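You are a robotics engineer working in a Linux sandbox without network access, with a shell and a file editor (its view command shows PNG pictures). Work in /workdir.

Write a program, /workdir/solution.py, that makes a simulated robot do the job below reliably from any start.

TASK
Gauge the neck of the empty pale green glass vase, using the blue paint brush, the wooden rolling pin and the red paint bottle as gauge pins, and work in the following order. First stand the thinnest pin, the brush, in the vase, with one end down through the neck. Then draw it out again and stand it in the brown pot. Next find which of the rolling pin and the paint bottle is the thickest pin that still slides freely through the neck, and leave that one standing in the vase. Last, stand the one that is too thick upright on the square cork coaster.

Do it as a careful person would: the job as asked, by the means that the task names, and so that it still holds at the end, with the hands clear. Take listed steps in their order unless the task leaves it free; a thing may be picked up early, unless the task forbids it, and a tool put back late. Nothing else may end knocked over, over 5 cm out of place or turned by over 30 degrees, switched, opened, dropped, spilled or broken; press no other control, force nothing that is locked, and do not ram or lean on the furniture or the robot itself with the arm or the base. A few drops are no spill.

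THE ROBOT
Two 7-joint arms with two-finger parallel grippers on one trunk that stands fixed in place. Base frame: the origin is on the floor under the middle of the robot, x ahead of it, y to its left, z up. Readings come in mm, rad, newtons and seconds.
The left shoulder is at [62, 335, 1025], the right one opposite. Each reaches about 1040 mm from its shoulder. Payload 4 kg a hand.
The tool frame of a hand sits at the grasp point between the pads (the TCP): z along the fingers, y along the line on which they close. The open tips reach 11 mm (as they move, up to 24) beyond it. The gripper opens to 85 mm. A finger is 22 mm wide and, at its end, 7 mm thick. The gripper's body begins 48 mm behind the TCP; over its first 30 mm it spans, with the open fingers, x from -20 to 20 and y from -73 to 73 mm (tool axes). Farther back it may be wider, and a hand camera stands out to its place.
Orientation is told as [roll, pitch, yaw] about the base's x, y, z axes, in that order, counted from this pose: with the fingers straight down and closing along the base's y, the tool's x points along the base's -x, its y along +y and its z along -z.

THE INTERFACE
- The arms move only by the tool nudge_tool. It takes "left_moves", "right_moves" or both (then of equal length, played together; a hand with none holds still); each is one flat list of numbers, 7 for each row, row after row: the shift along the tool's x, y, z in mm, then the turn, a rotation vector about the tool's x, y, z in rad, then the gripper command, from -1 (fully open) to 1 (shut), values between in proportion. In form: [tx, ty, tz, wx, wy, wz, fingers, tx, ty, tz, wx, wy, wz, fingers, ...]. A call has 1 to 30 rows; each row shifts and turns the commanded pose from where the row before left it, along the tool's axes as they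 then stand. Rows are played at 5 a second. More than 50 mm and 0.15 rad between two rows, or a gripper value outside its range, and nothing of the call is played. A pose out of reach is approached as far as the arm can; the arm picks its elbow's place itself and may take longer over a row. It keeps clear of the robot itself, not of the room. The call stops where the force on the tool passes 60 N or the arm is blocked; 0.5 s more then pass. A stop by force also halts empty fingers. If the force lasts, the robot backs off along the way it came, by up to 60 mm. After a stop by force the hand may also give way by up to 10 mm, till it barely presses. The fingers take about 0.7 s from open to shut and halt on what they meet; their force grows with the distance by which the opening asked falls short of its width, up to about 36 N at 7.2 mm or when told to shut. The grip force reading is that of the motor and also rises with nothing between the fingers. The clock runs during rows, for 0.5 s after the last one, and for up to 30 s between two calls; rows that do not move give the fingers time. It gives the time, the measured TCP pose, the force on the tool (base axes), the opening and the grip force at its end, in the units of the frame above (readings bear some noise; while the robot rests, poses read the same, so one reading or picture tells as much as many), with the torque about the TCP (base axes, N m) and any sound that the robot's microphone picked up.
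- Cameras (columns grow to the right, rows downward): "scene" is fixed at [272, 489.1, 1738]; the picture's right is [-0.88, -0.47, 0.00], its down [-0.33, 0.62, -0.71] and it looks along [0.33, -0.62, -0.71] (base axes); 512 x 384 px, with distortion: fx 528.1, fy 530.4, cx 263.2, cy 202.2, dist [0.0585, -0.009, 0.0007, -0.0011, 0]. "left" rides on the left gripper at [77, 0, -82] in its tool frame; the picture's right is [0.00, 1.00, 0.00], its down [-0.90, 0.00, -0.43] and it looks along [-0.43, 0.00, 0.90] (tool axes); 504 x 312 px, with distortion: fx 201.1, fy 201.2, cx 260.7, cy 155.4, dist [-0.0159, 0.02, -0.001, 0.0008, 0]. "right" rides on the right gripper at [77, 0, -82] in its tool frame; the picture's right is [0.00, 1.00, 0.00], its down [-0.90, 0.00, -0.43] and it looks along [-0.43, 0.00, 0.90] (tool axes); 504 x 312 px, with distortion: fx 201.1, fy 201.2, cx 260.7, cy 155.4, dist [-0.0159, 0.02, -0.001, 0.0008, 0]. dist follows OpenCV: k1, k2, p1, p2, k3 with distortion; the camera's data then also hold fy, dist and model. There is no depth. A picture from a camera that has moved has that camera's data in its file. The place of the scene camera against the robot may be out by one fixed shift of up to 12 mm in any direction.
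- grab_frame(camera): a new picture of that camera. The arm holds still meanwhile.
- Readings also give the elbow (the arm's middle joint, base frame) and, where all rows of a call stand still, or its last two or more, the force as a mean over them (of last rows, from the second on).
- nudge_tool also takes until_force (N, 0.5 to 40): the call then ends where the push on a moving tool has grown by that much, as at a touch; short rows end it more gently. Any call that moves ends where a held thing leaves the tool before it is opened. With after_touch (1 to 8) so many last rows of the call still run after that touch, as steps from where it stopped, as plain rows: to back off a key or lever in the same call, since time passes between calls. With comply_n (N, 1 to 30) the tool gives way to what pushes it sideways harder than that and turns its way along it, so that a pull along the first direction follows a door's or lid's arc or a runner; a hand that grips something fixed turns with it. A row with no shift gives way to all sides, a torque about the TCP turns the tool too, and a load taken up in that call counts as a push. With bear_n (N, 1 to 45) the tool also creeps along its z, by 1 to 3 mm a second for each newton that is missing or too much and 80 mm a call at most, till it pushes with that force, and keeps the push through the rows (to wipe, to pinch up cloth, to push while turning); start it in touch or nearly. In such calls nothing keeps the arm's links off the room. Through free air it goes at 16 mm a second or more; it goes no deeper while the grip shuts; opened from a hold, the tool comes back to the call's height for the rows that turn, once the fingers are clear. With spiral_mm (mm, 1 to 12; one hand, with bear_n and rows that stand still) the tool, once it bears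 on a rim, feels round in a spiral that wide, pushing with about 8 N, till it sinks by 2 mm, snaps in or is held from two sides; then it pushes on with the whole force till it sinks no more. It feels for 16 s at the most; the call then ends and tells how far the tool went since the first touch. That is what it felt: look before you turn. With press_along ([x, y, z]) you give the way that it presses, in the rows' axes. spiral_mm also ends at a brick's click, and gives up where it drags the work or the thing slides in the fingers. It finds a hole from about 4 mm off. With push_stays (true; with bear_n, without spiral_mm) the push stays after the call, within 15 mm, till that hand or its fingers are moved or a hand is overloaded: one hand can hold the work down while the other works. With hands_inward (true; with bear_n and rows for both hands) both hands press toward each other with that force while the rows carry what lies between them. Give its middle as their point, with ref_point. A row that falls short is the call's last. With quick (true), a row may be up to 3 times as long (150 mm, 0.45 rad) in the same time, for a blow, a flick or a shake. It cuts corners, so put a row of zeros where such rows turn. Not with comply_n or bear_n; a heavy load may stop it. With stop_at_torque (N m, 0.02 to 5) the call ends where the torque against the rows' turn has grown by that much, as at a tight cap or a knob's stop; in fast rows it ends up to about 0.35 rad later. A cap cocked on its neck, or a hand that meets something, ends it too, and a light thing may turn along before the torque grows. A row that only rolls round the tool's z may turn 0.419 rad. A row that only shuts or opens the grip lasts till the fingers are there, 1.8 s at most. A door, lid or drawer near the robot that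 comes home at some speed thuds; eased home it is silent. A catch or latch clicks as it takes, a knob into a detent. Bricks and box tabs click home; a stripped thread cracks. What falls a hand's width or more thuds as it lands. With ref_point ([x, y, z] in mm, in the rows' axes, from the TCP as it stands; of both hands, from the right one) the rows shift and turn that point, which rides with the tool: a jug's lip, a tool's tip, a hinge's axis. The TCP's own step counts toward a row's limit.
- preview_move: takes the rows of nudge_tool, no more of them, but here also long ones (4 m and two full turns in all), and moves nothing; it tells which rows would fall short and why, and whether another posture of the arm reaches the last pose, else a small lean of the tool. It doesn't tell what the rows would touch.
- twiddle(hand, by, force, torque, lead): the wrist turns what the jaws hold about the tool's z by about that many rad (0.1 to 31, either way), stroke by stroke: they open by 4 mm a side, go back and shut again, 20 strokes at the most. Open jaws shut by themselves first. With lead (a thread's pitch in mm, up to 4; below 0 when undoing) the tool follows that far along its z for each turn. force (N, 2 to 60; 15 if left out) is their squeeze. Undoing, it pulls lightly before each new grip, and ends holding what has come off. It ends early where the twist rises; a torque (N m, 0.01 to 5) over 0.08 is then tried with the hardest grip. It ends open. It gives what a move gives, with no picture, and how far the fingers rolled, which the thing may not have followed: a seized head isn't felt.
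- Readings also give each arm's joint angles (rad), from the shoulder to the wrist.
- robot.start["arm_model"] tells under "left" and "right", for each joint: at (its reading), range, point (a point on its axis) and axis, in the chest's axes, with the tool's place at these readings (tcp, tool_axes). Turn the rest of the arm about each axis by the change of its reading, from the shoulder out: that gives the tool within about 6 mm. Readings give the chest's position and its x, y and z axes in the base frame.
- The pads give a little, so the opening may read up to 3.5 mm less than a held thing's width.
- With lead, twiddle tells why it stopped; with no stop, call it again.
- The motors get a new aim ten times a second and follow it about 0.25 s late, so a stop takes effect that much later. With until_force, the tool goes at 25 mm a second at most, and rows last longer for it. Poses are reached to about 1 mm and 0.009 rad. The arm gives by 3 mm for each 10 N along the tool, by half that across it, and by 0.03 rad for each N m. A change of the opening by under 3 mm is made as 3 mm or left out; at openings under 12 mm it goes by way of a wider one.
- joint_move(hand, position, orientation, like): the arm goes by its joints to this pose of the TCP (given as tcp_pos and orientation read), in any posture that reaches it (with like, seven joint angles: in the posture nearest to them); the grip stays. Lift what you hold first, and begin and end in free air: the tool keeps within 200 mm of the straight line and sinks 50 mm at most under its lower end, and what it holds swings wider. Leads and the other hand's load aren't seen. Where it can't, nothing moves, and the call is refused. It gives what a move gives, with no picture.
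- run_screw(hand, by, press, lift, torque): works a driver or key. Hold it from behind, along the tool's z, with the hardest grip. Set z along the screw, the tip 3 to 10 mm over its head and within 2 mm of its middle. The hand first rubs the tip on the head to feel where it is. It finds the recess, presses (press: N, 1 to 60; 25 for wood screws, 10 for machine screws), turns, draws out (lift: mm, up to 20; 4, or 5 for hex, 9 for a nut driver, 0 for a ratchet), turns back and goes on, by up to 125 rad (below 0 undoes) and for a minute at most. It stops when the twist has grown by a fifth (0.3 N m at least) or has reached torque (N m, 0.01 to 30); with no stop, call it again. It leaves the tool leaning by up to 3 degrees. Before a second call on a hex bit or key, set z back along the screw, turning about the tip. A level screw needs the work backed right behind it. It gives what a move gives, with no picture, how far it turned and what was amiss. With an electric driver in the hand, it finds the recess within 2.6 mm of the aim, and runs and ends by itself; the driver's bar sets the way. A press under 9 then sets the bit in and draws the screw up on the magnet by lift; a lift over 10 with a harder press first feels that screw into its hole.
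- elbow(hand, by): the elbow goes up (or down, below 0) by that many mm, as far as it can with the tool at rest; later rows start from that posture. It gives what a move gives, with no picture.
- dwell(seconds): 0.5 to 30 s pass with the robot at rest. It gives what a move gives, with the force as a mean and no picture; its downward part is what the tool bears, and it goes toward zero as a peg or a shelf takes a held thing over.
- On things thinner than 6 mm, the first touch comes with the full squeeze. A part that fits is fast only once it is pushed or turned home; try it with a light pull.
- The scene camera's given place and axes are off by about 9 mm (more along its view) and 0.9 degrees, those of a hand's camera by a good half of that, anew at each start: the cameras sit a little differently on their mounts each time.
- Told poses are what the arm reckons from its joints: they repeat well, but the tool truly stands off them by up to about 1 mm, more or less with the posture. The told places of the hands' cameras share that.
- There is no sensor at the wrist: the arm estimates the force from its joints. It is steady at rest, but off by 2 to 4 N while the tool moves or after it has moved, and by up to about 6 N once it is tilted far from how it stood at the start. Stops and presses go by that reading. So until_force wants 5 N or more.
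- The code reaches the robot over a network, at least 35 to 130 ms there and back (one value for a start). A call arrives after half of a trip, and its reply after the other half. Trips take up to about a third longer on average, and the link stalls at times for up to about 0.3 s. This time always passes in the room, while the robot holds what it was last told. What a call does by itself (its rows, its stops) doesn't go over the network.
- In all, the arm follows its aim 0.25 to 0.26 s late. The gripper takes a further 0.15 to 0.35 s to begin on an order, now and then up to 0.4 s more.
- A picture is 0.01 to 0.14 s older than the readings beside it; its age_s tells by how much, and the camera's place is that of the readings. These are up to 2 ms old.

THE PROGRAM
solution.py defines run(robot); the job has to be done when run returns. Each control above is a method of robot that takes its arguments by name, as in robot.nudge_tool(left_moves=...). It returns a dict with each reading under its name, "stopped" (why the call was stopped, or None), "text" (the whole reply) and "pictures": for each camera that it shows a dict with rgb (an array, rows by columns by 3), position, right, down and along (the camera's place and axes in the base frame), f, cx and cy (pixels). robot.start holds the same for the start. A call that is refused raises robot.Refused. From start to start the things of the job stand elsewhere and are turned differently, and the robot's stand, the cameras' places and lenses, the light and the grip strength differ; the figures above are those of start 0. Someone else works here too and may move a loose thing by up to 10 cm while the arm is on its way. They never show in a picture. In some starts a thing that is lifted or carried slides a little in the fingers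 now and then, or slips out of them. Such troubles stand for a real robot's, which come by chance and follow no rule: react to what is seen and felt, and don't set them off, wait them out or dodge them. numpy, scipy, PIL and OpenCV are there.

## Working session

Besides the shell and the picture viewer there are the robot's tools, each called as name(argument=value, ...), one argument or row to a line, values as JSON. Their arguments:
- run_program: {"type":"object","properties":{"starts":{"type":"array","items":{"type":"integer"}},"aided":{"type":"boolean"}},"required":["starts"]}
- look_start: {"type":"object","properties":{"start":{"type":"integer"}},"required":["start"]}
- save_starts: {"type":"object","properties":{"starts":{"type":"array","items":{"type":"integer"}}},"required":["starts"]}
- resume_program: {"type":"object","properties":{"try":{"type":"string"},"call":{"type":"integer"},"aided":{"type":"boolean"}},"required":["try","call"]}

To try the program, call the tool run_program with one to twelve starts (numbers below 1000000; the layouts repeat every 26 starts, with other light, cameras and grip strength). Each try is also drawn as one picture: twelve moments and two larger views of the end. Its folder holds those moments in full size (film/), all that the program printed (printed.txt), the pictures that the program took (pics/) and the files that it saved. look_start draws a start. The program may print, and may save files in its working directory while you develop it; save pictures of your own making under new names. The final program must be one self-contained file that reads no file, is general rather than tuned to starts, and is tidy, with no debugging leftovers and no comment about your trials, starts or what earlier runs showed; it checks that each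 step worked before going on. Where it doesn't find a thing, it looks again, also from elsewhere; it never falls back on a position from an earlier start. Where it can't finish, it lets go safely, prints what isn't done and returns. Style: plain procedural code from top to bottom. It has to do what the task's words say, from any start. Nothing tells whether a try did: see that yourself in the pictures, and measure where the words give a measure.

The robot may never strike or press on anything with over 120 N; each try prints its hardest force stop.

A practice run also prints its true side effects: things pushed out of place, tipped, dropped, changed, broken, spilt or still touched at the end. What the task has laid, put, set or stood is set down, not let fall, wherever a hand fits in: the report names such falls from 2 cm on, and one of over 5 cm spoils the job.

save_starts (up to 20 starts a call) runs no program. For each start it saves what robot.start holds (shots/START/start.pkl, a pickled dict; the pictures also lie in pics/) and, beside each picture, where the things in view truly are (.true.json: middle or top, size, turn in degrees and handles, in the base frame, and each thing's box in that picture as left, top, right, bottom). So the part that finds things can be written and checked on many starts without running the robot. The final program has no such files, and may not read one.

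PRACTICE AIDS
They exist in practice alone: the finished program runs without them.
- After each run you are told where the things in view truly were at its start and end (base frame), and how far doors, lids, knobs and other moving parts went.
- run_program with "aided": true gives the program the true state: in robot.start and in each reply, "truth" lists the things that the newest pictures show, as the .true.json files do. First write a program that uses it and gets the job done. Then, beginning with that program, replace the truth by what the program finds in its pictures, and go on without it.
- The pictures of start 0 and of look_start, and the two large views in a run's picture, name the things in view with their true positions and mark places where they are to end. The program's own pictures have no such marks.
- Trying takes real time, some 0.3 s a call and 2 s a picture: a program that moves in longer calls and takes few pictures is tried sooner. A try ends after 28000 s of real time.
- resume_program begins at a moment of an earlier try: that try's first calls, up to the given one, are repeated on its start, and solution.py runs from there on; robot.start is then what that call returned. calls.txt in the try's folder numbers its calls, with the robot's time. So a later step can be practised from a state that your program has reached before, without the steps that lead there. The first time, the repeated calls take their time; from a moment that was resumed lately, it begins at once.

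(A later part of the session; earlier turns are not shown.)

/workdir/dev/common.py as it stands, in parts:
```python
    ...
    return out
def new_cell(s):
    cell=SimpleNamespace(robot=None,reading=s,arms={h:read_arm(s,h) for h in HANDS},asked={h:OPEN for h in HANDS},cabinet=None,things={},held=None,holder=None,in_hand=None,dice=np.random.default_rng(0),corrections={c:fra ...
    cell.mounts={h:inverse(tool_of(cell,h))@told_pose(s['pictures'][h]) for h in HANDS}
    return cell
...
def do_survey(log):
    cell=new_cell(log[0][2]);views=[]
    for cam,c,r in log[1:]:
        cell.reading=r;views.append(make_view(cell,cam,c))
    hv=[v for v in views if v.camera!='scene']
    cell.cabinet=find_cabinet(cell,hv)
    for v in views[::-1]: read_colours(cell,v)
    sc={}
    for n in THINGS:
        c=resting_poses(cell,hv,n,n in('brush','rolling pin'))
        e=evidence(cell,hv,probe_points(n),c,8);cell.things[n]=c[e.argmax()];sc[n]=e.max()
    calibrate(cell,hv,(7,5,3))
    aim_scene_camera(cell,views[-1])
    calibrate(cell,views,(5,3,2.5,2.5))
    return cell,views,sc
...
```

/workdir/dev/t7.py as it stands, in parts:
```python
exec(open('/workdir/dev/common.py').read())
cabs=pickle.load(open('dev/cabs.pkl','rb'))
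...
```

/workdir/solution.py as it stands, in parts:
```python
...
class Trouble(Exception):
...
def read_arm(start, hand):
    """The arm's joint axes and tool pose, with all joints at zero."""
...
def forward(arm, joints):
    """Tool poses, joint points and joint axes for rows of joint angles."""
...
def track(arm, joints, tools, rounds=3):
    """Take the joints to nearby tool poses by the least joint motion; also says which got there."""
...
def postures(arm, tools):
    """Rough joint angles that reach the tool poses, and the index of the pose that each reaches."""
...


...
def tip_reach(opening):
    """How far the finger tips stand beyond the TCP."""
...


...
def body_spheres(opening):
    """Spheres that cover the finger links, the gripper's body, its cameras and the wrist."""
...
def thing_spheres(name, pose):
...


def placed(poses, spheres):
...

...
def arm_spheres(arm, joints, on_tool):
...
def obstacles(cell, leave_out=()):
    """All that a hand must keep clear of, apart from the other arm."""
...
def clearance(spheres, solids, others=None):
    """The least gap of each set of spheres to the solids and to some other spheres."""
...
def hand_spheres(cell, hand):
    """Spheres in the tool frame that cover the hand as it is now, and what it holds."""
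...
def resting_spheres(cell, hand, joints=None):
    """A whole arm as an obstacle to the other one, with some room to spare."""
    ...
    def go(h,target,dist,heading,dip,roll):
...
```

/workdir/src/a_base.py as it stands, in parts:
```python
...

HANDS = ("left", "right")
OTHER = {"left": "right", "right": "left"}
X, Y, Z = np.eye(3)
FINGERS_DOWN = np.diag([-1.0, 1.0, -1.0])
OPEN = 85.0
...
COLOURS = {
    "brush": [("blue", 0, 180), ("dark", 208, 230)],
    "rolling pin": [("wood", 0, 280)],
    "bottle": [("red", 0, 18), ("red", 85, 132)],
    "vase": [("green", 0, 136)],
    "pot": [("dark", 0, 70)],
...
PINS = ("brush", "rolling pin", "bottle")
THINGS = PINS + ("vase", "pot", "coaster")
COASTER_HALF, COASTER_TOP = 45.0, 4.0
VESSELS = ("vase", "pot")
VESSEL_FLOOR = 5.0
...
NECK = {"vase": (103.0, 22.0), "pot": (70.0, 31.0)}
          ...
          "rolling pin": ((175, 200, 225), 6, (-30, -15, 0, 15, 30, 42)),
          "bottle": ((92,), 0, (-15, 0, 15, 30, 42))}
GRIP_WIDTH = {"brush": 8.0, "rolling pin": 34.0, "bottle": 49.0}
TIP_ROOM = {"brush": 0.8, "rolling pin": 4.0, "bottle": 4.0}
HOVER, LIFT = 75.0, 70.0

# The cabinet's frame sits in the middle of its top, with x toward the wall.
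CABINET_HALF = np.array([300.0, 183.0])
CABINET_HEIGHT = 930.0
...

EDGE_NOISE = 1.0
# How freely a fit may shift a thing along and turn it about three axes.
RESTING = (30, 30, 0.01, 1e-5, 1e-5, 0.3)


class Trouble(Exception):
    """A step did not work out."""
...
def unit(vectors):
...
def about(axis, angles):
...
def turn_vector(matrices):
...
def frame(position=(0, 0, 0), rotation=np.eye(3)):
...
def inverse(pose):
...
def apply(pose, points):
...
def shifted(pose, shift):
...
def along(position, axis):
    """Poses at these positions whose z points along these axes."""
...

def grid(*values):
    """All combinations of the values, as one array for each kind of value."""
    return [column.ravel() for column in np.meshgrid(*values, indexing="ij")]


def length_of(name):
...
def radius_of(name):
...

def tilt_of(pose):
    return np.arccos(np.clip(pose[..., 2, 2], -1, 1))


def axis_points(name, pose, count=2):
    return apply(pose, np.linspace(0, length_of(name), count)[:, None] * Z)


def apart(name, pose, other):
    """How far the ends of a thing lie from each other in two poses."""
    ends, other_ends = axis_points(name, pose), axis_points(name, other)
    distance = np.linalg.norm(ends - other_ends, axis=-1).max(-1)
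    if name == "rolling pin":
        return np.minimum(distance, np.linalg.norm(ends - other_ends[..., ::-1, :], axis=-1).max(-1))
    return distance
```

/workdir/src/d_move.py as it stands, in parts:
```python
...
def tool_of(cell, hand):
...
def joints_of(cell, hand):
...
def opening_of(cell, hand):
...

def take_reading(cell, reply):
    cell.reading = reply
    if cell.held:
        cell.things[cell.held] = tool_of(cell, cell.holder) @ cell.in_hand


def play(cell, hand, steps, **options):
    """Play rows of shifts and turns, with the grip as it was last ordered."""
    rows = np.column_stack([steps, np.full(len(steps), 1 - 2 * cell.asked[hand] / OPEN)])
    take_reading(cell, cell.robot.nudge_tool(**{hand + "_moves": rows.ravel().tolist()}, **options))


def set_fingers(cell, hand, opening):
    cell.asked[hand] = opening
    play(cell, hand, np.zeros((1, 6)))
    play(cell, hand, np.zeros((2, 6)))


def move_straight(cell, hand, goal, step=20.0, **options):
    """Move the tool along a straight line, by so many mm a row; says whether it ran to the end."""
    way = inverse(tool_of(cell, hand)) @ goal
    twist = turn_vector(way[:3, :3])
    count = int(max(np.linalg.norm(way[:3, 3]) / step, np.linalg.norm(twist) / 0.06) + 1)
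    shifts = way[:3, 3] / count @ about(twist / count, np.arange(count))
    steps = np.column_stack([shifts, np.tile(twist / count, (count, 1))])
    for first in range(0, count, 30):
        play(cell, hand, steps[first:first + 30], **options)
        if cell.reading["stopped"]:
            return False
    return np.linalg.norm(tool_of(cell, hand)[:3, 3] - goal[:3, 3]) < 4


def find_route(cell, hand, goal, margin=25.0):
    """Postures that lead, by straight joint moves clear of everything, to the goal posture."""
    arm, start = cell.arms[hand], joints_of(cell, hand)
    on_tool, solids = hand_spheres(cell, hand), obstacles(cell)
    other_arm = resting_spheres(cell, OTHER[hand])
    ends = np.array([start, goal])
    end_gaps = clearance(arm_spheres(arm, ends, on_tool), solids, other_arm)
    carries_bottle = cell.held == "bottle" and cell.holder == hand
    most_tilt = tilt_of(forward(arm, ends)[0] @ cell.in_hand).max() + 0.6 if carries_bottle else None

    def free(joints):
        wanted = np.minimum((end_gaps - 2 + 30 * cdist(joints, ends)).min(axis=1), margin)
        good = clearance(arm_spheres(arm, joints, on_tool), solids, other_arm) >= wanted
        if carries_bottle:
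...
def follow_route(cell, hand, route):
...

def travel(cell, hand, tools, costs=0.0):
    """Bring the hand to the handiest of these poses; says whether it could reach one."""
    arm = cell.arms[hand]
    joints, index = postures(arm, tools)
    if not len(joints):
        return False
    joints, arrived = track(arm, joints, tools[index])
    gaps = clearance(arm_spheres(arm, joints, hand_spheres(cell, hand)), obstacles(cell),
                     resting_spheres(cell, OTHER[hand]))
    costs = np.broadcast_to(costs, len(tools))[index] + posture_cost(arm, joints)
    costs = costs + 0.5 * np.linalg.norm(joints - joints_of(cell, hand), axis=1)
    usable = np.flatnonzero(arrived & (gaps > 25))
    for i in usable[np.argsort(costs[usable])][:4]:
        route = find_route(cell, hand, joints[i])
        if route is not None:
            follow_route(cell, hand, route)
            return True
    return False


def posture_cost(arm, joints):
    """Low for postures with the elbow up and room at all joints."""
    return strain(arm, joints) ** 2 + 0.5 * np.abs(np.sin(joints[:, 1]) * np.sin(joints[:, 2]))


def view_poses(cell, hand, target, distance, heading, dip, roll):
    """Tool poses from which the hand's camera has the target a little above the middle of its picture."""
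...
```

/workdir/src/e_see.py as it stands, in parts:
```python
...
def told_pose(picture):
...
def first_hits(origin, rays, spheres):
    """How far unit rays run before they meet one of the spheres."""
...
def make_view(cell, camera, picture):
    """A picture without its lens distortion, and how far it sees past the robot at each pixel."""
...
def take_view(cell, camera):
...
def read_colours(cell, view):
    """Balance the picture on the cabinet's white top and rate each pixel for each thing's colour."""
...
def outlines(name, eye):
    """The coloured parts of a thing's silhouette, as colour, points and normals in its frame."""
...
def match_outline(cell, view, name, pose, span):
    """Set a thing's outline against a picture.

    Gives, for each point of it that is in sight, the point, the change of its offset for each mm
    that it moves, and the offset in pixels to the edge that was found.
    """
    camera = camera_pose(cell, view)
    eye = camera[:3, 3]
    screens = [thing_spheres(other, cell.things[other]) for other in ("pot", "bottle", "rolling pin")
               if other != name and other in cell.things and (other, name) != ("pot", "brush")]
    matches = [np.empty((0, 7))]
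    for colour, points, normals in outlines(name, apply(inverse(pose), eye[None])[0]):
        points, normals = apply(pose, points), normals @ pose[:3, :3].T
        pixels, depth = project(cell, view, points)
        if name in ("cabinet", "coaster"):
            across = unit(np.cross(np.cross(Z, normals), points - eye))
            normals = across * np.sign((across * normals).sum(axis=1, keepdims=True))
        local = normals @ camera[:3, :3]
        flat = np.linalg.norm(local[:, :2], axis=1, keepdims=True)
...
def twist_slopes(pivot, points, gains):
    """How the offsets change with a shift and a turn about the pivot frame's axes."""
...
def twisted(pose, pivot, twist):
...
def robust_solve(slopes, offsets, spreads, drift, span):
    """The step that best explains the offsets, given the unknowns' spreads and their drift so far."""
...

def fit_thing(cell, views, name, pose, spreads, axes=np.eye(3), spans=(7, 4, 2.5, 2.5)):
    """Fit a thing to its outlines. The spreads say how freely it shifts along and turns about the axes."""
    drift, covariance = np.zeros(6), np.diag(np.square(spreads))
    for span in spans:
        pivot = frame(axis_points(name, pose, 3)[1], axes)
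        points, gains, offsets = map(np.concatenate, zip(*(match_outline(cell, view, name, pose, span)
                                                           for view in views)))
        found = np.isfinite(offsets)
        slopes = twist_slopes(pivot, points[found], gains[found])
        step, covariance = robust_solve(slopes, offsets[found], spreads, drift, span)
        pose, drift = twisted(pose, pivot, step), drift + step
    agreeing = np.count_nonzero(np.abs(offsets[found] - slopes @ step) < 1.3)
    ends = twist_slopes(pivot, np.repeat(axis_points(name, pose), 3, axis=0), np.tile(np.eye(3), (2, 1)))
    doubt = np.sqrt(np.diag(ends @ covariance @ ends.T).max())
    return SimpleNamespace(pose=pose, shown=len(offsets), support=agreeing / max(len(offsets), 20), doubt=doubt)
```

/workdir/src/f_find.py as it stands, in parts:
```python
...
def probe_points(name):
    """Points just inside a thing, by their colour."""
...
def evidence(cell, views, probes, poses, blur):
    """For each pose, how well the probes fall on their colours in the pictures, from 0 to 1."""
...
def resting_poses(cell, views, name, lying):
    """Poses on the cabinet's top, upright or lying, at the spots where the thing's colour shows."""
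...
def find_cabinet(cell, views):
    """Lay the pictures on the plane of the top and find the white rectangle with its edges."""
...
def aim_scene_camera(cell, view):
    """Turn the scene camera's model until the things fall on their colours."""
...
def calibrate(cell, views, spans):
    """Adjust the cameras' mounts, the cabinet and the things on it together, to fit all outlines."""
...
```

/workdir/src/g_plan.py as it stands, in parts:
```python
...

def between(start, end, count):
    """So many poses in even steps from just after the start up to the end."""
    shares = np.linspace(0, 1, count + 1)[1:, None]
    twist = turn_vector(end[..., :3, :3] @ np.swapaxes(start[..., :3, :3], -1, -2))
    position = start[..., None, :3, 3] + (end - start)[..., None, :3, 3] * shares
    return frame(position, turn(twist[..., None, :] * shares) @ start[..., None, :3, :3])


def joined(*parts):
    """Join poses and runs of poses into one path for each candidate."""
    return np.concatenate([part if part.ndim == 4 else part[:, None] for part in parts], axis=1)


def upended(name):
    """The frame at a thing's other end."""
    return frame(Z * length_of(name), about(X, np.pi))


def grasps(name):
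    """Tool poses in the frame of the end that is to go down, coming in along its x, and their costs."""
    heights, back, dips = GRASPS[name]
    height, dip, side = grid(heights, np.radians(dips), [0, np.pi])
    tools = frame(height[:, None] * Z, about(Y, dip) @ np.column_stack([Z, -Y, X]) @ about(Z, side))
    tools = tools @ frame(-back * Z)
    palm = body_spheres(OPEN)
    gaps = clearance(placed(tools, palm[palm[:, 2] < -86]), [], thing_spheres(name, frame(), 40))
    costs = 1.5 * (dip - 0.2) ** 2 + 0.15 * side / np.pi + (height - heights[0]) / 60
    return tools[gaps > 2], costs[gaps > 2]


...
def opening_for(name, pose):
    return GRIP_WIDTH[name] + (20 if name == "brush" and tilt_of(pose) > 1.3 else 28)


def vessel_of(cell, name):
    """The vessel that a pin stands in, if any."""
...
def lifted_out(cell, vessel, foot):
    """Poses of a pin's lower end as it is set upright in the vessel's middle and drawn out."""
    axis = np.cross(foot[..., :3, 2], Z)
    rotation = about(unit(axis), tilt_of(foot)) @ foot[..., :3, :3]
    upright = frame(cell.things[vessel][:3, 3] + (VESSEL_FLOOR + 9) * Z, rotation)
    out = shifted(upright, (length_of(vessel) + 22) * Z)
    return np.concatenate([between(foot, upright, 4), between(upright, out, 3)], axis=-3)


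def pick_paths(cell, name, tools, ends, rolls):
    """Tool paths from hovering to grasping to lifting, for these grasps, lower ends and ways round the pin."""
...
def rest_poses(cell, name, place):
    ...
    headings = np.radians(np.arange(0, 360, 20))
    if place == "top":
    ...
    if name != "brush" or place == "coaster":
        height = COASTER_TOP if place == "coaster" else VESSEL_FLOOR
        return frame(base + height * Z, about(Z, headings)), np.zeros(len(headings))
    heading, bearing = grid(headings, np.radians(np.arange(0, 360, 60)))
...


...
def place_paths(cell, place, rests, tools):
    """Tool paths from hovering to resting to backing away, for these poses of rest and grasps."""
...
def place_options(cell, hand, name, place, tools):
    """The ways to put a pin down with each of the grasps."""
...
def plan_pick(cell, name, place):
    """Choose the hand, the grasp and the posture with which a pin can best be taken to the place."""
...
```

```bash
cd /workdir; python - <<'E'
s=open('src/a_base.py').read()
s=s.replace('"bottle": ((92,), 0,','"bottle": ((98,), 0,')
s=s.replace('''HOVER, LIFT = 75.0, 70.0
''','''HOVER, LIFT = 75.0, 70.0
# The bottle is too short to be lowered to the vase's floor; its foot is tried down to this height.
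BOTTLE_TRIAL = 76.0
''')
s=s.replace('''RESTING = (30, 30, 0.01, 1e-5, 1e-5, 0.3)
''','''RESTING = (30, 30, 0.01, 1e-5, 1e-5, 0.3)
LEANING = (4, 4, 3, 0.08, 0.08, 0.08)
GRIPPED = (3, 0.3, 3, 0.005, 0.04, 0.005)
''')
s=s.replace('''HANDS = ("left", "right")
''','''HANDS = ("left", "right")
CAMERAS = HANDS + ("scene",)
''')
s=s.replace('THINGS = PINS + ("vase", "pot", "coaster")','THINGS = ("pot", "vase", "coaster", "bottle", "rolling pin", "brush")')
open('src/a_base.py','w').write(s)

s=open('src/g_plan.py').read()
s=s.replace('''        height = COASTER_TOP if place == "coaster" else VESSEL_FLOOR
''','''        height = COASTER_TOP if place == "coaster" else BOTTLE_TRIAL if name == "bottle" else VESSEL_FLOOR
''')
s=s.replace('''    upright = frame(cell.things[vessel][:3, 3] + (VESSEL_FLOOR + 9) * Z, rotation)
    out = shifted(upright, (length_of(vessel) + 22) * Z)
''','''    base = cell.things[vessel][:3, 3]
    upright = frame(base + (foot[..., 2, 3:] - base[2] + 8) * Z, rotation)
    out = frame(base + (length_of(vessel) + 30) * Z, rotation)
''')
a=s.index('def between(');b=s.index('def joined(')
between=s[a:b];s=s[:a]+s[b:]
a=s.index('def upended(');b=s.index('def grasps(')
upended=s[a:b];s=s[:a]+s[b:]
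open('src/g_plan.py','w').write(s)
s=open('src/a_base.py').read()
s=s.replace('def grid(',between+'def grid(').replace('def tilt_of(',upended+'def tilt_of(')
open('src/a_base.py','w').write(s)

s=open('src/d_move.py').read()
a=s.index('def take_reading');b=s.index('def find_route')
s=s[:a]+'''def take_reading(cell, reply):
    cell.reading = reply
    if cell.held:
        name = cell.held
        cell.things[name] = tool_of(cell, cell.holder) @ cell.in_hand
        if opening_of(cell, cell.holder) < 0.3 * GRIP_WIDTH[name] or "left the" in (reply["stopped"] or ""):
            cell.held = None
            raise Trouble(f"the {name} slipped out of the fingers")


def play(cell, hand, steps, **options):
    """Play rows of shifts and turns, with the grip as it was last ordered."""
    rows = np.column_stack([steps, np.full(len(steps), 1 - 2 * cell.asked[hand] / OPEN)])
    take_reading(cell, cell.robot.nudge_tool(**{hand + "_moves": rows.ravel().tolist()}, **options))


def set_fingers(cell, hand, opening):
    cell.asked[hand] = opening
    play(cell, hand, np.zeros((1, 6)))
    play(cell, hand, np.zeros((2, 6)))


def move_along(cell, hand, path, step=15.0, **options):
    """Move the tool straight from pose to pose, by so many mm a row; says whether it ran to the end."""
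    poses = [tool_of(cell, hand)]
    for goal in path:
        way = inverse(poses[-1]) @ goal
        count = max(np.linalg.norm(way[:3, 3]) / step, np.linalg.norm(turn_vector(way[:3, :3])) / 0.05)
        poses.extend(between(poses[-1], goal, int(count) + 1))
    ways = inverse(np.array(poses[:-1])) @ np.array(poses[1:])
    steps = np.hstack([ways[:, :3, 3], turn_vector(ways[:, :3, :3])])
    for first in range(0, len(steps), 30):
        play(cell, hand, steps[first:first + 30], **options)
        if cell.reading["stopped"]:
            return False
    return np.linalg.norm(tool_of(cell, hand)[:3, 3] - poses[-1][:3, 3]) < 4


'''+s[b:]
s=s.replace('def find_route(cell, hand, goal, margin=25.0):','def find_route(cell, hand, goal, alone=False, margin=25.0):')
s=s.replace('    other_arm = resting_spheres(cell, OTHER[hand])\n    ends','    other_arm = None if alone else resting_spheres(cell, OTHER[hand])\n    ends')
a=s.index('def travel');b=s.index('def posture_cost')
s=s[:a]+'''def travel(cell, hand, tools, costs, coming=None):
    """Bring the hand to the handiest of these poses; says whether it could reach one.

    It keeps out of the way of the other arm, also in that arm's coming postures.
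    """
    arm, other = cell.arms[hand], OTHER[hand]
    joints, index = postures(arm, tools)
    joints, arrived = track(arm, joints, tools[index])
    costs = costs[index] + posture_cost(arm, joints) + 0.3 * np.linalg.norm(joints - joints_of(cell, hand), axis=1)
    spheres = arm_spheres(arm, joints, hand_spheres(cell, hand))
    usable = np.flatnonzero(arrived & (clearance(spheres, obstacles(cell), resting_spheres(cell, other)) > 40))
    swept = None if coming is None else arm_spheres(cell.arms[other], coming, hand_spheres(cell, other)).reshape(-1, 4)
    clear = (i for i in usable[np.argsort(costs[usable])] if clearance(spheres[i], [], swept) > 65)
    for i in itertools.islice(clear, 5):
        route = find_route(cell, hand, joints[i])
        if route is not None:
            follow_route(cell, hand, route)
            return True
    return False


'''+s[b:]
open('src/d_move.py','w').write(s)

s=open('src/e_see.py').read()
s=s.replace('''    screens = [thing_spheres(other, cell.things[other]) for other in ("pot", "bottle", "rolling pin")
               if other != name and other in cell.things and (other, name) != ("pot", "brush")]
''','''    screens = [thing_spheres(other, cell.things[other]) for other in ("pot", "bottle", "rolling pin")
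               if other != name and other in cell.things]
''')
a=s.index('def fit_thing')
s=s[:a]+'''def fit_thing(cell, views, name, pose, spreads, pivot=None):
    """Fit a thing to its outlines. The spreads say how freely it shifts and turns in the pivot's frame."""
    pivot = frame(axis_points(name, pose, 3)[1]) if pivot is None else pivot
    drift = np.zeros(6)
    for span in (7, 4, 2.5, 2.5):
        matches = [match_outline(cell, view, name, pose, span) for view in views]
        points, gains, offsets = (np.concatenate(values) for values in zip(*matches))
        found = np.isfinite(offsets)
        slopes = twist_slopes(pivot, points[found], gains[found])
        step, covariance = robust_solve(slopes, offsets[found], spreads, drift, span)
        pose, drift = twisted(pose, pivot, step), drift + step
    agreeing = np.count_nonzero(np.abs(offsets[found] - slopes @ step) < 1.3)
    ends = twist_slopes(pivot, np.repeat(axis_points(name, pose), 3, axis=0), np.tile(np.eye(3), (2, 1)))
    return SimpleNamespace(pose=pose, support=agreeing / max(len(offsets), 40), score=1.5 * agreeing - 0.5 * len(offsets),
                           doubt=np.sqrt(np.diag(ends @ covariance @ ends.T).max()))
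'''
open('src/e_see.py','w').write(s)
E
cat > src/f_look.py <<'E'
def guesses(cell, views, name):
    """Where a thing may be, as sets of poses, each with the freedom that a fit from there has."""
    if name == cell.held:
        tool = tool_of(cell, cell.holder)
        swing, slide, shift = grid(np.arange(-0.8, 0.81, 0.04), np.arange(-60, 61, 5), [-8, 0, 8])
        slipped = tool @ frame(shift[:, None] * Z, about(Y, swing)) @ cell.in_hand @ frame(slide[:, None] * Z)
        return [(slipped, GRIPPED, tool)]
    sets = []
    if name not in ("brush", "rolling pin"):
        sets.append((resting_poses(cell, views, name, False), RESTING, None))
    if name in PINS:
        lying = resting_poses(cell, views, name, True)
        sets.append((lying, RESTING, None))
    if name == "brush":
        best = lying[np.argmax(evidence(cell, views, probe_points(name), lying, 8))]
        turned = best @ frame(Z * COLOURS[name][0][2], about(X, np.pi))
        sets.append((turned[None], RESTING, None))
    for vessel in VESSELS:
        if vessel in cell.things and (name == "brush" or (name, vessel) == ("rolling pin", "vase")):
            sets.append((leaning_poses(cell, name, vessel), LEANING, None))
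    return sets


def leaning_poses(cell, name, vessel):
    """Poses in which a pin may stand in a vessel."""
    neck, bore = NECK[vessel]
    offset, bearing = grid(np.arange(-10, 31, 5), np.radians(np.arange(0, 360, 10)))
    toward = about(Z, bearing) @ X
    feet = VESSEL_FLOOR * Z - offset[:, None] * toward
    poses = along(cell.things[vessel][:3, 3] + feet, neck * Z + (bore - radius_of(name)) * toward - feet)
    return np.concatenate([poses, poses @ upended(name)]) if name == "brush" else poses


def freedom(cell, name):
    """How a thing may have moved a little from where it was last known: spreads and their frame."""
    if name == cell.held:
        return GRIPPED, tool_of(cell, cell.holder)
    return LEANING if name in PINS and name != "bottle" and tilt_of_axis(cell.things[name]) < 1.3 else RESTING, None


def locate(cell, views, name):
    """The best fit of a thing to the pictures, near its last place or anywhere else."""
    fits = []
    if name in cell.things:
        fits.append(fit_thing(cell, views, name, cell.things[name], *freedom(cell, name)))
        fits[0].score += 10
    for poses, spreads, pivot in guesses(cell, views, name):
        scores = evidence(cell, views, probe_points(name), poses, 8)
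        if scores.max() > 0.4:
            fits.append(fit_thing(cell, views, name, poses[np.argmax(scores)], spreads, pivot))
    return max(fits, key=lambda fit: fit.score, default=None)


def look(cell):
    """Take a picture with each camera and bring all places up to date; gives the things that were seen."""
    views = [read_colours(cell, take_view(cell, camera)) for camera in CAMERAS]
    seen = set()
    for name in THINGS:
        fit = locate(cell, views, name)
        if fit and fit.support > 0.4:
            seen.add(name)
            cell.things[name] = fit.pose
            if name == cell.held:
                cell.in_hand = inverse(tool_of(cell, cell.holder)) @ fit.pose
    return seen


def watch(cell, hand, points, coming=None, side=None, unrest=0.0):
    """Bring an empty hand to where its camera sees the points, if it can along the given side."""
    other = OTHER[hand]
    distance, heading, dip, roll = grid([300, 380, 480, 620], np.radians(np.arange(-180, 180, 20)),
                                        np.radians([20, 35, 50, 65]), [-0.9, 0, 0.9])
    tools = view_poses(cell, hand, points.mean(axis=0), distance, heading, dip, roll)
    cameras = tools @ cell.mounts[hand]
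    local = apply(inverse(cameras), points)
    across, down = np.moveaxis(local[..., :2] / local[..., 2:], -1, 0)
    hidden = (np.abs(across) > 1.1) | (down < -0.7) | (down > 0.25)
    joints = joints_of(cell, other) if coming is None else coming[-1]
    screens = [arm_spheres(cell.arms[other], joints[None], body_spheres(opening_of(cell, other)))[0]]
    screens += [thing_spheres(name, cell.things[name]) for name in ("pot", "bottle", "rolling pin")
                if name in cell.things and cdist(points, axis_points(name, cell.things[name], 20)).min() > 30]
    screens = np.vstack(screens)
    for i, eye in enumerate(cameras[:, :3, 3]):
        hidden[i] |= first_hits(eye, unit(points - eye), screens) < np.linalg.norm(points - eye, axis=1)
    costs = 5 * hidden.mean(axis=1) + distance / 250 + unrest * cell.dice.uniform(size=len(tools))
    if side is not None:
        costs += 2.5 * (1 - (cameras[:, :3, 2] @ side) ** 2) ** 2
    return travel(cell, hand, tools, costs, coming)


def whole_top(cell):
    return apply(cell.cabinet, np.column_stack(grid(*[[-half, 0, half] for half in CABINET_HALF], [30])))


def find(cell, names, busy=None, coming=None):
    """Look, also from elsewhere with the hands that are not busy, until these things are seen."""
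    free = [hand for hand in HANDS if hand != busy]
    missing = list(names)
    for attempt in range(7):
        seen = look(cell)
        missing = [name for name in missing if name not in seen]
        if not missing:
            return
        known = missing[0] in cell.things and (attempt < 2 or missing[0] == cell.held)
        points = axis_points(missing[0], cell.things[missing[0]], 8) if known else whole_top(cell)
        watch(cell, free[attempt % len(free)], points, coming, unrest=6.0)
    raise Trouble(f"the {missing[0]} was not found")


def survey(cell):
    """Look over the room in front with both hands, find the cabinet and its things, and fit the cameras."""
    views = [make_view(cell, hand, cell.reading["pictures"][hand]) for hand in HANDS]
    for hand in HANDS:
        tool = tool_of(cell, hand)
        if tool[2, 3] < CABINET_HEIGHT + 265:
            move_along(cell, hand, [shifted(tool, (CABINET_HEIGHT + 270 - tool[2, 3]) * Z)])
    farther, aside, steeper, rolled = grid([0, 25, 50, 80], [-15, 0, 15], [-8, 0, 8], [-15, 0, 15])
    costs = farther / 50 + (np.abs(aside) + 2 * np.abs(steeper) + np.abs(rolled)) / 30
    for hand, target, distance, heading, dip, roll in SURVEY:
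        angles = np.radians([heading + aside, dip + steeper, roll + rolled])
        if travel(cell, hand, view_poses(cell, hand, (*target, CABINET_HEIGHT), distance + farther, *angles), costs):
            views.append(take_view(cell, hand))
    cell.cabinet = find_cabinet(cell, views)
    views = [read_colours(cell, view) for view in views[::-1]]
    for name in THINGS:
        poses = resting_poses(cell, views, name, name in ("brush", "rolling pin"))
        scores = evidence(cell, views, probe_points(name), poses, 8)
        if scores.max() > 0.45:
            cell.things[name] = poses[np.argmax(scores)]
    calibrate(cell, views, (7, 5, 3))
    if "brush" in cell.things:
        cell.things["brush"] = locate(cell, views, "brush").pose
    views.append(read_colours(cell, take_view(cell, "scene")))
    aim_scene_camera(cell, views[-1])
    calibrate(cell, views, (5, 3, 2.5, 2.5))


E
cat > src/h_handle.py <<'E'
# ---------------------------------------------------------------- handling

def approach(cell, hand, chain, points, side):
    """Bring the hand to the first of these postures, with the other hand out of its way and watching."""
    route = find_route(cell, hand, chain[0], alone=True)
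    if route is None:
        raise Trouble(f"the {hand} arm found no free way")
    coming = np.vstack([np.linspace(a, b, 10) for a, b in itertools.pairwise(route)] + [chain[::-1]])
    if not watch(cell, OTHER[hand], points, coming, side):
        raise Trouble(f"the {OTHER[hand]} arm could not make room")
    follow_route(cell, hand, route)


def feel_down(cell, hand, depth, step=0.8):
    """Lower the hand slowly, by so much at most; says whether it met something."""
    move_along(cell, hand, [shifted(tool_of(cell, hand), -depth * Z)], step, until_force=TOUCH)
    return bool(cell.reading["stopped"])


def check_unmoved(cell, before):
    """Raise where a thing is no longer where the plan had it."""
    for name, pose in before.items():
        if name != cell.held and apart(name, pose, cell.things[name]) > 12:
            raise Trouble(f"the {name} has moved")


def pick(cell, name, place):
    """Take up a pin in a grasp that suits the place where it is to go."""
    plans = plan_pick(cell, name, place) or plan_pick(cell, name, "top")
    if not plans:
        raise Trouble(f"the {name} cannot be reached")
    plan, before = plans[0], dict(cell.things)
    hand, opening = plan.hand, opening_for(name, before[name])
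    lying = tilt_of_axis(before[name]) > 1.3
    grasp = forward(cell.arms[hand], plan.chain[2:3])[0][0]
    approach(cell, hand, plan.chain, axis_points(name, before[name], 8), None if lying else grasp[:3, 1])
    find(cell, [name], hand, plan.chain[::-1])
    check_unmoved(cell, before)
    set_fingers(cell, hand, opening)
    path = adjusted_pick(cell, name, plan, before[name])
    feels_top = lying and name == "brush"
    if not move_along(cell, hand, [path[0], shifted(path[2], 6 * feels_top * Z)], 5.0, until_force=GUARD):
        raise Trouble(f"the hand met something on its way to the {name}")
    if feels_top and feel_down(cell, hand, 12):
        tool = tool_of(cell, hand)
        move_along(cell, hand, [shifted(tool, (tip_reach(8) - tip_reach(opening) + TIP_ROOM[name]) * Z)])
    look(cell)
    check_unmoved(cell, {name: before[name]})
    set_fingers(cell, hand, 0.0)
    if not -5 < opening_of(cell, hand) - GRIP_WIDTH[name] < 4:
        raise Trouble(f"the fingers did not close on the {name}")
    tool = tool_of(cell, hand)
    vessel = vessel_of(cell, name)
    cell.held, cell.holder, cell.in_hand = name, hand, between_pads(inverse(tool) @ cell.things[name])
    if vessel:
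        lift = lifted_out(cell, vessel, tool @ cell.in_hand @ plan.end) @ inverse(cell.in_hand @ plan.end)
    else:
        lift = [shifted(tool, LIFT * Z)]
    if not move_along(cell, hand, lift, 5.0, until_force=GUARD + 4):
        raise Trouble(f"the {name} did not come free")


def adjusted_pick(cell, name, plan, planned_at):
    """The plan's path, carried over to where the pin is seen now."""
    pose = cell.things[name]
    if pose[:3, 2] @ planned_at[:3, 2] < 0:
        pose = pose @ upended(name)
    cell.things[name] = frame(pose[:3, 3], swung(planned_at[:3, :3], pose[:3, 2]))
    return pick_paths(cell, name, plan.tool[None], plan.end[None], np.array([plan.roll]))[0]


def between_pads(in_hand):
    """A pin's pose in the tool frame once the pads have centred it."""
    axis = unit(in_hand[:3, 2] * [1, 0, 1])
    nearest = -in_hand[:3, 3] @ in_hand[:3, 2]
    middle = (in_hand[:3, 3] + nearest * in_hand[:3, 2]) * [1, 0, 1]
    return frame(middle - nearest * axis, swung(in_hand[:3, :3], axis))


def held_foot(cell):
    """The held pin's lower end in the tool frame, with x toward where the fingers point."""
    ends = [cell.in_hand] if cell.held == "bottle" else [cell.in_hand, cell.in_hand @ upended(cell.held)]
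    foot = max(ends, key=lambda end: np.linalg.norm(end[:3, 3]))
    ahead = unit(Z - foot[2, 2] * foot[:3, 2])
    return frame(foot[:3, 3], np.column_stack([ahead, np.cross(foot[:3, 2], ahead), foot[:3, 2]]))


def carry(cell, place):
    """Bring the held pin over the place; gives the tool's path down to the pose of rest and away again."""
    name, hand = cell.held, cell.holder
    options = place_options(cell, hand, name, place, inverse(held_foot(cell))[None])
    if not len(options.costs):
        return None
    costs = options.costs + 0.25 * np.linalg.norm(options.chains[:, 0] - joints_of(cell, hand), axis=1)
    best = np.argmin(costs + cell.mishaps * 0.3 * cell.dice.uniform(size=len(costs)))
    chain, rest, before = options.chains[best], options.rests[best], dict(cell.things)
    hover = forward(cell.arms[hand], chain[:1])[0][0]
    points = np.vstack([axis_points(name, hover @ cell.in_hand, 6), apply(rest, np.outer([0, 40, 80], Z))])
    approach(cell, hand, chain, points, hover[:3, 1])
    for _ in range(4):
        find(cell, [name] + [place] * (place != "top"), hand, chain[::-1])
        check_unmoved(cell, before)
        moved = 0 * Z if place == "top" else cell.things[place][:3, 3] - before[place][:3, 3]
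        path = place_paths(cell, place, shifted(rest, moved)[None], inverse(held_foot(cell))[None])[0]
        if apart(name, path[0] @ cell.in_hand, cell.things[name]) > 60:
            break
        settled = apart(name, path[0] @ cell.in_hand, cell.things[name]) < 4
        move_along(cell, hand, path[:1], 8.0)
        if settled:
            return path
    raise Trouble(f"the {name} has shifted in the fingers")


def let_go(cell, path):
    name, hand = cell.held, cell.holder
    cell.held = None
    set_fingers(cell, hand, GRIP_WIDTH[name] + 28)
    tool = tool_of(cell, hand)
    if not move_along(cell, hand, [tool @ inverse(path[-3]) @ path[-1]], 5.0, until_force=GUARD):
        raise Trouble(f"the hand met something as it left the {name}")
    set_fingers(cell, hand, OPEN)


def lower(cell, path, place):
    """Lower the held pin along the path; gives how far above its pose of rest it was stopped."""
    name, hand, rest = cell.held, cell.holder, path[-3]
    if name == "brush" and place in VESSELS:
        move_along(cell, hand, path[1:-2], 4.0, until_force=GUARD)
    else:
        fast_to = (length_of(place) + 4 - BOTTLE_TRIAL) if (name, place) == ("bottle", "vase") else 7
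        if move_along(cell, hand, [shifted(rest, fast_to * Z)], 3.0, until_force=GUARD):
            feel_down(cell, hand, fast_to + 8 * (fast_to == 7))
    return (tool_of(cell, hand) - rest)[2, 3]


def back_off(cell, hand):
    """Take a hand out from among the things after a mishap."""
    tool = tool_of(cell, hand)
    if cell.held and cell.holder == hand:
        rise = cell.cabinet[2, 3] + length_of("vase") + 30 - axis_points(cell.held, cell.things[cell.held])[:, 2].min()
        near = clearance(thing_spheres(cell.held, cell.things[cell.held]), obstacles(cell)) < 15
        if near:
            move_along(cell, hand, [shifted(tool, max(rise, 10) * Z)], 5.0, until_force=GUARD + 4)
        return
    if cell.asked[hand] < 1:
        set_fingers(cell, hand, opening_of(cell, hand) + 24)
    if clearance(placed(tool, hand_spheres(cell, hand)), obstacles(cell)) < 25:
        move_along(cell, hand, [tool @ frame(-HOVER * Z)], 5.0, until_force=GUARD)
    set_fingers(cell, hand, OPEN)


E
cat > src/i_job.py <<'E'
# ---------------------------------------------------------------- the job

def stands_at(cell, name, place):
    pose = cell.things[name]
    if cell.held == name:
        return False
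    if place in VESSELS:
        return vessel_of(cell, name) == place
    if place == "top":
        return name != "bottle" or tilt_of(pose) < 0.2
    offset = (inverse(cell.things[place]) @ pose)[:2, 3]
    return tilt_of(pose) < 0.2 and np.abs(offset).max() < COASTER_HALF - radius_of(name)


def set_down(cell, place):
    """Set the held pin down at the place; says whether it got all the way there."""
    name, hand = cell.held, cell.holder
    path = carry(cell, place)
    if path is None:
        if place != "top":
            set_down(cell, "top")
        raise Trouble(f"the {name} was not held so that it could go to the {place}")
    short = lower(cell, path, place)
    if short > 6:
        move_along(cell, hand, path[:1], 3.0)
        return False
    let_go(cell, path)
    return True


def insist(cell, step, *arguments):
    """Try a step again after each mishap."""
    for cell.mishaps in range(TRIES):
        try:
            return step(cell, *arguments)
        except Trouble as trouble:
            print(f"Trying again: {trouble}.")
            for hand in HANDS:
                back_off(cell, hand)
    raise Trouble("too many mishaps")


def hold(cell, name, place):
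    if cell.held != name:
        find(cell, [name] + [place] * (place != "top"))
        pick(cell, name, place)


def stand(cell, name, place):
    """Stand a pin at the place, and see that it stands there."""
    if cell.held != name:
        find(cell, [name] + [place] * (place != "top"))
        if stands_at(cell, name, place):
            return
        pick(cell, name, place)
    if not set_down(cell, place):
        raise Trouble(f"the {name} was stopped on its way down to the {place}")
    find(cell, [name])
    if not stands_at(cell, name, place):
        raise Trouble(f"the {name} does not stand at the {place}")


def bottle_is_stopped(cell):
    """Try the bottle's foot in the vase and draw it out again; says whether the neck stopped it."""
    if cell.held != "bottle":
        find(cell, ["bottle", "vase"])
        cell.bottle_spot = cell.things["bottle"][:3, 3] * [1, 1, 0] + cell.cabinet[2, 3] * Z
        pick(cell, "bottle", "vase")
    path = carry(cell, "vase")
    if path is None:
        set_down(cell, "top")
        raise Trouble("the bottle was not held so that it could go to the vase")
    short = lower(cell, path, "vase")
    move_along(cell, cell.holder, path[:1], 3.0)
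    return short > 6


def new_cell(robot):
    """What is known about the robot and the room."""
    cell = SimpleNamespace(robot=robot, reading=robot.start, dice=np.random.default_rng(0), mishaps=0,
                           arms={hand: read_arm(robot.start, hand) for hand in HANDS},
                           asked={hand: OPEN for hand in HANDS}, whites={},
                           corrections={camera: frame() for camera in CAMERAS},
                           cabinet=None, things={}, held=None, holder=None, in_hand=None, bottle_spot=None)
    cell.mounts = {hand: inverse(tool_of(cell, hand)) @ told_pose(robot.start["pictures"][hand]) for hand in HANDS}
    return cell


def run(robot):
    cell = new_cell(robot)
    survey(cell)
    find(cell, THINGS)
    cell.bottle_spot = cell.things["bottle"][:3, 3]
    insist(cell, stand, "brush", "vase")
    insist(cell, stand, "brush", "pot")
    print(insist(cell, bottle_is_stopped))
    insist(cell, stand, "bottle", "top")
    insist(cell, stand, "rolling pin", "vase")
    insist(cell, stand, "bottle", "coaster")
E
python - <<'E'
s=open('/workdir/src/a_base.py').read()
s=s.replace('''def grid(''','''def swung(rotation, axis):
    """The rotation turned by the shortest way so that its z points along the axis."""
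    hinge = np.cross(rotation[..., 2], axis)
    return about(unit(hinge), np.arctan2(np.linalg.norm(hinge, axis=-1), rotation[..., 2] @ axis)) @ rotation


def grid(''')
s=s.replace('''def axis_points(''','''def tilt_of_axis(pose):
    """The tilt from upright, whichever end is up."""
    return np.arccos(np.clip(np.abs(pose[..., 2, 2]), 0, 1))


def axis_points(''')
s=s.replace('''EDGE_NOISE''','''# The first views of the room in front: hand, spot looked at, distance, and heading, dip and roll in degrees.
SURVEY = (("left", (650, 60), 560, -50, 50, 0), ("right", (680, -20), 400, 10, 60, 80),
          ("right", (720, -80), 360, 20, 72, 0), ("right", (680, -20), 400, 40, 55, -70),
          ("right", (680, -20), 560, 45, 50, 0), ("left", (640, 60), 400, -20, 60, -80),
          ("left", (600, 100), 360, -30, 72, 0), ("left", (640, 40), 400, -45, 55, 70),
          ("left", (650, 60), 560, -50, 50, 0))

# Forces in N that count as a sought touch and as running into something.
TOUCH, GUARD = 5.0, 9.0
TRIES = 10

EDGE_NOISE''')
s=s.replace('''    ends, other_ends = axis_points(name, pose), axis_points(name, other)
''','''    ends, other_ends = axis_points(name, pose), axis_points(name, other)
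''')
open('/workdir/src/a_base.py','w').write(s)
s=open('/workdir/src/g_plan.py').read()
s=s.replace('tilt_of(pose) > 1.3','tilt_of_axis(pose) > 1.3')
s=s.replace('''    axis = np.cross(foot[..., :3, 2], Z)
    rotation = about(unit(axis), tilt_of(foot)) @ foot[..., :3, :3]
    base = cell.things[vessel][:3, 3]
''','''    base, rotation = cell.things[vessel][:3, 3], swung(foot[..., :3, :3], Z)
''')
open('/workdir/src/g_plan.py','w').write(s)
s=open('/workdir/dev/common.py').read()
s=s.replace('def new_cell(s):','def blank_cell(s):').replace('cell=new_cell(','cell=blank_cell(')
open('/workdir/dev/common.py','w').write(s)
E
cat > dev/tail.py <<'E'


# ======== development hooks ========
import pickle, time, copy
np.set_printoptions(precision=1, suppress=True, linewidth=200)
TN={'paint brush':'brush','rolling pin':'rolling pin','paint bottle':'bottle','daisy vase':'vase','glazed pot':'pot','cork coaster':'coaster'}
DEV=SimpleNamespace(truth={},looks=[],pics=[],fits={},calls=0,log=open('trace.txt','w'),t0=time.time())
def trace(*a): print(*a,file=DEV.log,flush=True)
class Spy:
    def __init__(s,r): s.r=r;s.start=r.start;s.Refused=r.Refused
    def __getattr__(s,k):
        f=getattr(s.r,k)
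        def g(**kw):
            DEV.calls+=1
            x=f(**kw)
            for t in x.get('truth') or []:
                if 'centre' in t and t['name'] in TN: DEV.truth[TN[t['name']]]=t
            if k=='grab_frame': DEV.pics.append((kw['camera'],x['pictures'][kw['camera']]))
            elif 'time' in x:
                h=kw.get('hand') or ('left' if 'left_moves' in kw else 'right')
                trace(f"  #{DEV.calls} t{x['time']:.0f} {k[:5]} {h[0]} n{len(kw.get(h+'_moves',[]))//7} uf{kw.get('until_force')}",np.array(x[h+'_tcp_pos']),'F',np.array(x[h+'_contact_force']),'w',x[h+'_grip_width'],x[h+'_finger_force'],'q',np.array(x[h+'_joint angles']),x['stopped'] or '', '|'+x['text'] if ('hear' in x['text'] or 'sound' in x['text']) and 0 else '')
                if x['stopped'] or x.get('sound') or x.get('sounds'): trace('     TEXT',x['text'][:300].replace('\n',' / '),[k for k in x if k not in s.start])
            return x
        return g
_locate,_look,_run,_new_cell=locate,look,run,new_cell
def locate(cell,views,name):
    f=_locate(cell,views,name);DEV.fits[name]=f;return f
def state(cell): return copy.deepcopy({k:v for k,v in vars(cell).items() if k not in('robot','reading')})|{'reading':{k:v for k,v in cell.reading.items() if k not in('pictures',)}}
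def look(cell):
    st=state(cell);DEV.pics.clear();DEV.truth={};t=time.time()
    seen=_look(cell);out=[]
    for n in THINGS:
        f=DEV.fits.get(n);T=DEV.truth.get(n)
        e=(axis_points(n,f.pose,3)[1]-T['centre']).round(0).astype(int).tolist() if f and T else '?'
        out.append(f"{n[:3]}{'*' if n==cell.held else ''}{'' if n in seen else ' UNSEEN'} {e} s{f.support:.2f} d{f.doubt:.1f}"+(f" t{np.degrees(tilt_of(f.pose)):.0f}/{T and T['tilt']}" if n in PINS else '') if f else n+' none')
    trace(f"LOOK {len(DEV.looks)} #{DEV.calls} {time.time()-t:.1f}s",' | '.join(out).replace(', ',','))
    DEV.looks.append(dict(state=st,pics=list(DEV.pics),truth=dict(DEV.truth),after=copy.deepcopy(cell.things)))
    return seen
def traced(name):
    f=globals()[name]
    def g(cell,*a,**k):
        trace('>',name,[x for x in a if isinstance(x,(str,float,int))],'#',DEV.calls)
        try: r=f(cell,*a,**k)
        except Trouble as e: trace('! ',name,e);raise
        if isinstance(r,(bool,float,np.floating,np.bool_)): trace('<',name,r)
        if name=='plan_pick' and r: p=r[0];t=p.tool;trace(f"  plan {p.hand} c{p.cost:.1f} h{t[2,3]:.0f} dip{np.degrees(-np.arcsin(t[2,2])):.0f} {'up' if t[2,0]>0 else 'dn'} e{int(p.end[2,3]>0)} r{np.degrees(p.roll):.0f}")
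        if name=='survey': trace('  cabinet',cell.cabinet[:3,3])
        return r
    globals()[name]=g
for _n in ('survey','stand','pick','plan_pick','carry','lower','let_go','feel_down','watch','back_off','bottle_is_stopped'): traced(_n)
def run(robot):
    try: _run(Spy(robot))
    finally:
        pickle.dump(DEV.looks,open('looks.pkl','wb'));trace('real',time.time()-DEV.t0)
E
cat > build.sh <<'E'
#!/bin/bash
cd /workdir
python - "$@" <<'P'
import glob,sys
parts=[open(f).read().strip('\n') for f in sorted(glob.glob('src/[a-y]_*.py'))]
s='\n\n\n'.join(parts)+'\n'
for f in sys.argv[1:]: s+=open(f).read()
open('solution.py','w').write(s)
compile(s,'solution.py','exec')
P
E
chmod +x build.sh; ./build.sh dev/tail.py; wc solution.py; export OMP_NUM_THREADS=1; python dev/t7.py 0 3 5 6 8 15
```

```text
 1542  9195 76336 solution.py
0 3s r c1.2 h176 dip15 dn e0 r0 | r c0.9 h176 dip15 up e0 r345 | r c1.1 h98 dip30 dn e0 r90 | r c1.3 h178 dip30 dn e0 r0 | r c0.8 h98 dip15 dn e0 r90
3 3s r c2.9 h168 dip-15 up e0 r6 | l c1.0 h176 dip15 up e0 r270 | r c1.1 h98 dip-0 up e0 r165 | r c2.4 h178 dip30 up e1 r12 | r c0.9 h98 dip-0 up e0 r135
5 3s l c3.1 h176 dip15 up e1 r0 | r c3.4 h176 dip15 up e1 r60 | r c0.7 h98 dip30 up e0 r210 | r c1.3 h177 dip15 dn e0 r6 | r c2.6 h98 dip-0 up e0 r135
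6 2s l c2.6 h168 dip-15 dn e0 r-6 | l c1.0 h176 dip15 up e0 r315 | r c1.1 h98 dip30 up e0 r45 | r c3.7 h227 dip15 dn e1 r12 | r c1.2 h98 dip30 up e0 r30
8 2s l c4.0 h168 dip-15 up e1 r0 | l c3.3 h176 dip15 dn e1 r0 | r c0.8 h98 dip-0 up e0 r90 | r c2.2 h178 dip30 dn e0 r6 | r c0.9 h98 dip-0 up e0 r90
15 3s l c2.2 h172 dip-0 dn e0 r-6 | r c1.6 h176 dip15 up e0 r75 | r c1.1 h98 dip30 up e0 r255 | r c2.6 h227 dip15 dn e0 r-12 | r c1.2 h98 dip-0 up e0 r270
```

run_program(
  starts=[0],
  aided=true,
)

```text
start 0: the program crashed; ended at 262 s after 169 calls; force stops 0; side effects: paint bottle is still touched; picture: runs/008_start0/film.png
truly, at the start (base frame, mm): paint brush middle [686.0, -14.0, 934.0], turned -143.0 degrees; daisy vase top [510.0, 98.0, 935.0], turned -116.0 degrees; pinch pot top [525.0, -130.0, 935.0], turned 143.0 degrees; rolling pin middle [764.0, -127.0, 947.0], turned -124.0 degrees; paint bottle middle [805.0, -281.0, 1016.0], turned -137.0 degrees; cork coaster middle [919.0, -138.0, 932.0], turned 57.0 degrees; daisy vase middle [510.0, 98.0, 998.0], turned -116.0 degrees; glazed pot middle [525.0, -130.0, 965.0], turned 143.0 degrees
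truly, at the end (base frame, mm): paint brush middle [570.0, -130.0, 1029.0], turned 0.0 degrees; daisy vase top [510.0, 98.0, 935.0], turned -116.0 degrees; pinch pot top [525.0, -130.0, 935.0], turned 143.0 degrees; rolling pin middle [764.0, -127.0, 947.0], turned -124.0 degrees; paint bottle middle [509.0, 99.0, 1182.0], turned -92.0 degrees; cork coaster middle [919.0, -138.0, 932.0], turned 57.0 degrees; daisy vase middle [510.0, 98.0, 998.0], turned -116.0 degrees; glazed pot middle [525.0, -130.0, 965.0], turned 143.0 degrees; bunch of daisies middle [694.0, 424.0, 948.0], turned -45.0 degrees
True
Trying again: the left arm could not make room.
Trying again: the left arm could not make room.
Trying again: the left arm could not make room.
Trying again: the left arm could not make room.
Trying again: the left arm could not make room.
Trying again: the left arm could not make room.
Trying again: the left arm could not make room.
Trying again: the left arm could not make room.
Trying again: the left arm could not make room.
Trying again: the left arm could not make room.
Traceback (most recent call last):
  File "solution.py", line 1540, in run
    try: _run(Spy(robot))
         ~~~~^^^^^^^^^^^^
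  File "solution.py", line 1486, in run
    insist(cell, stand, "bottle", "top")
    ~~~~~~^^^^^^^^^^^^^^^^^^^^^^^^^^^^^^
  File "solution.py", line 1429, in insist
    raise Trouble("too many mishaps")
<run_path>.Trouble: too many mishaps
```

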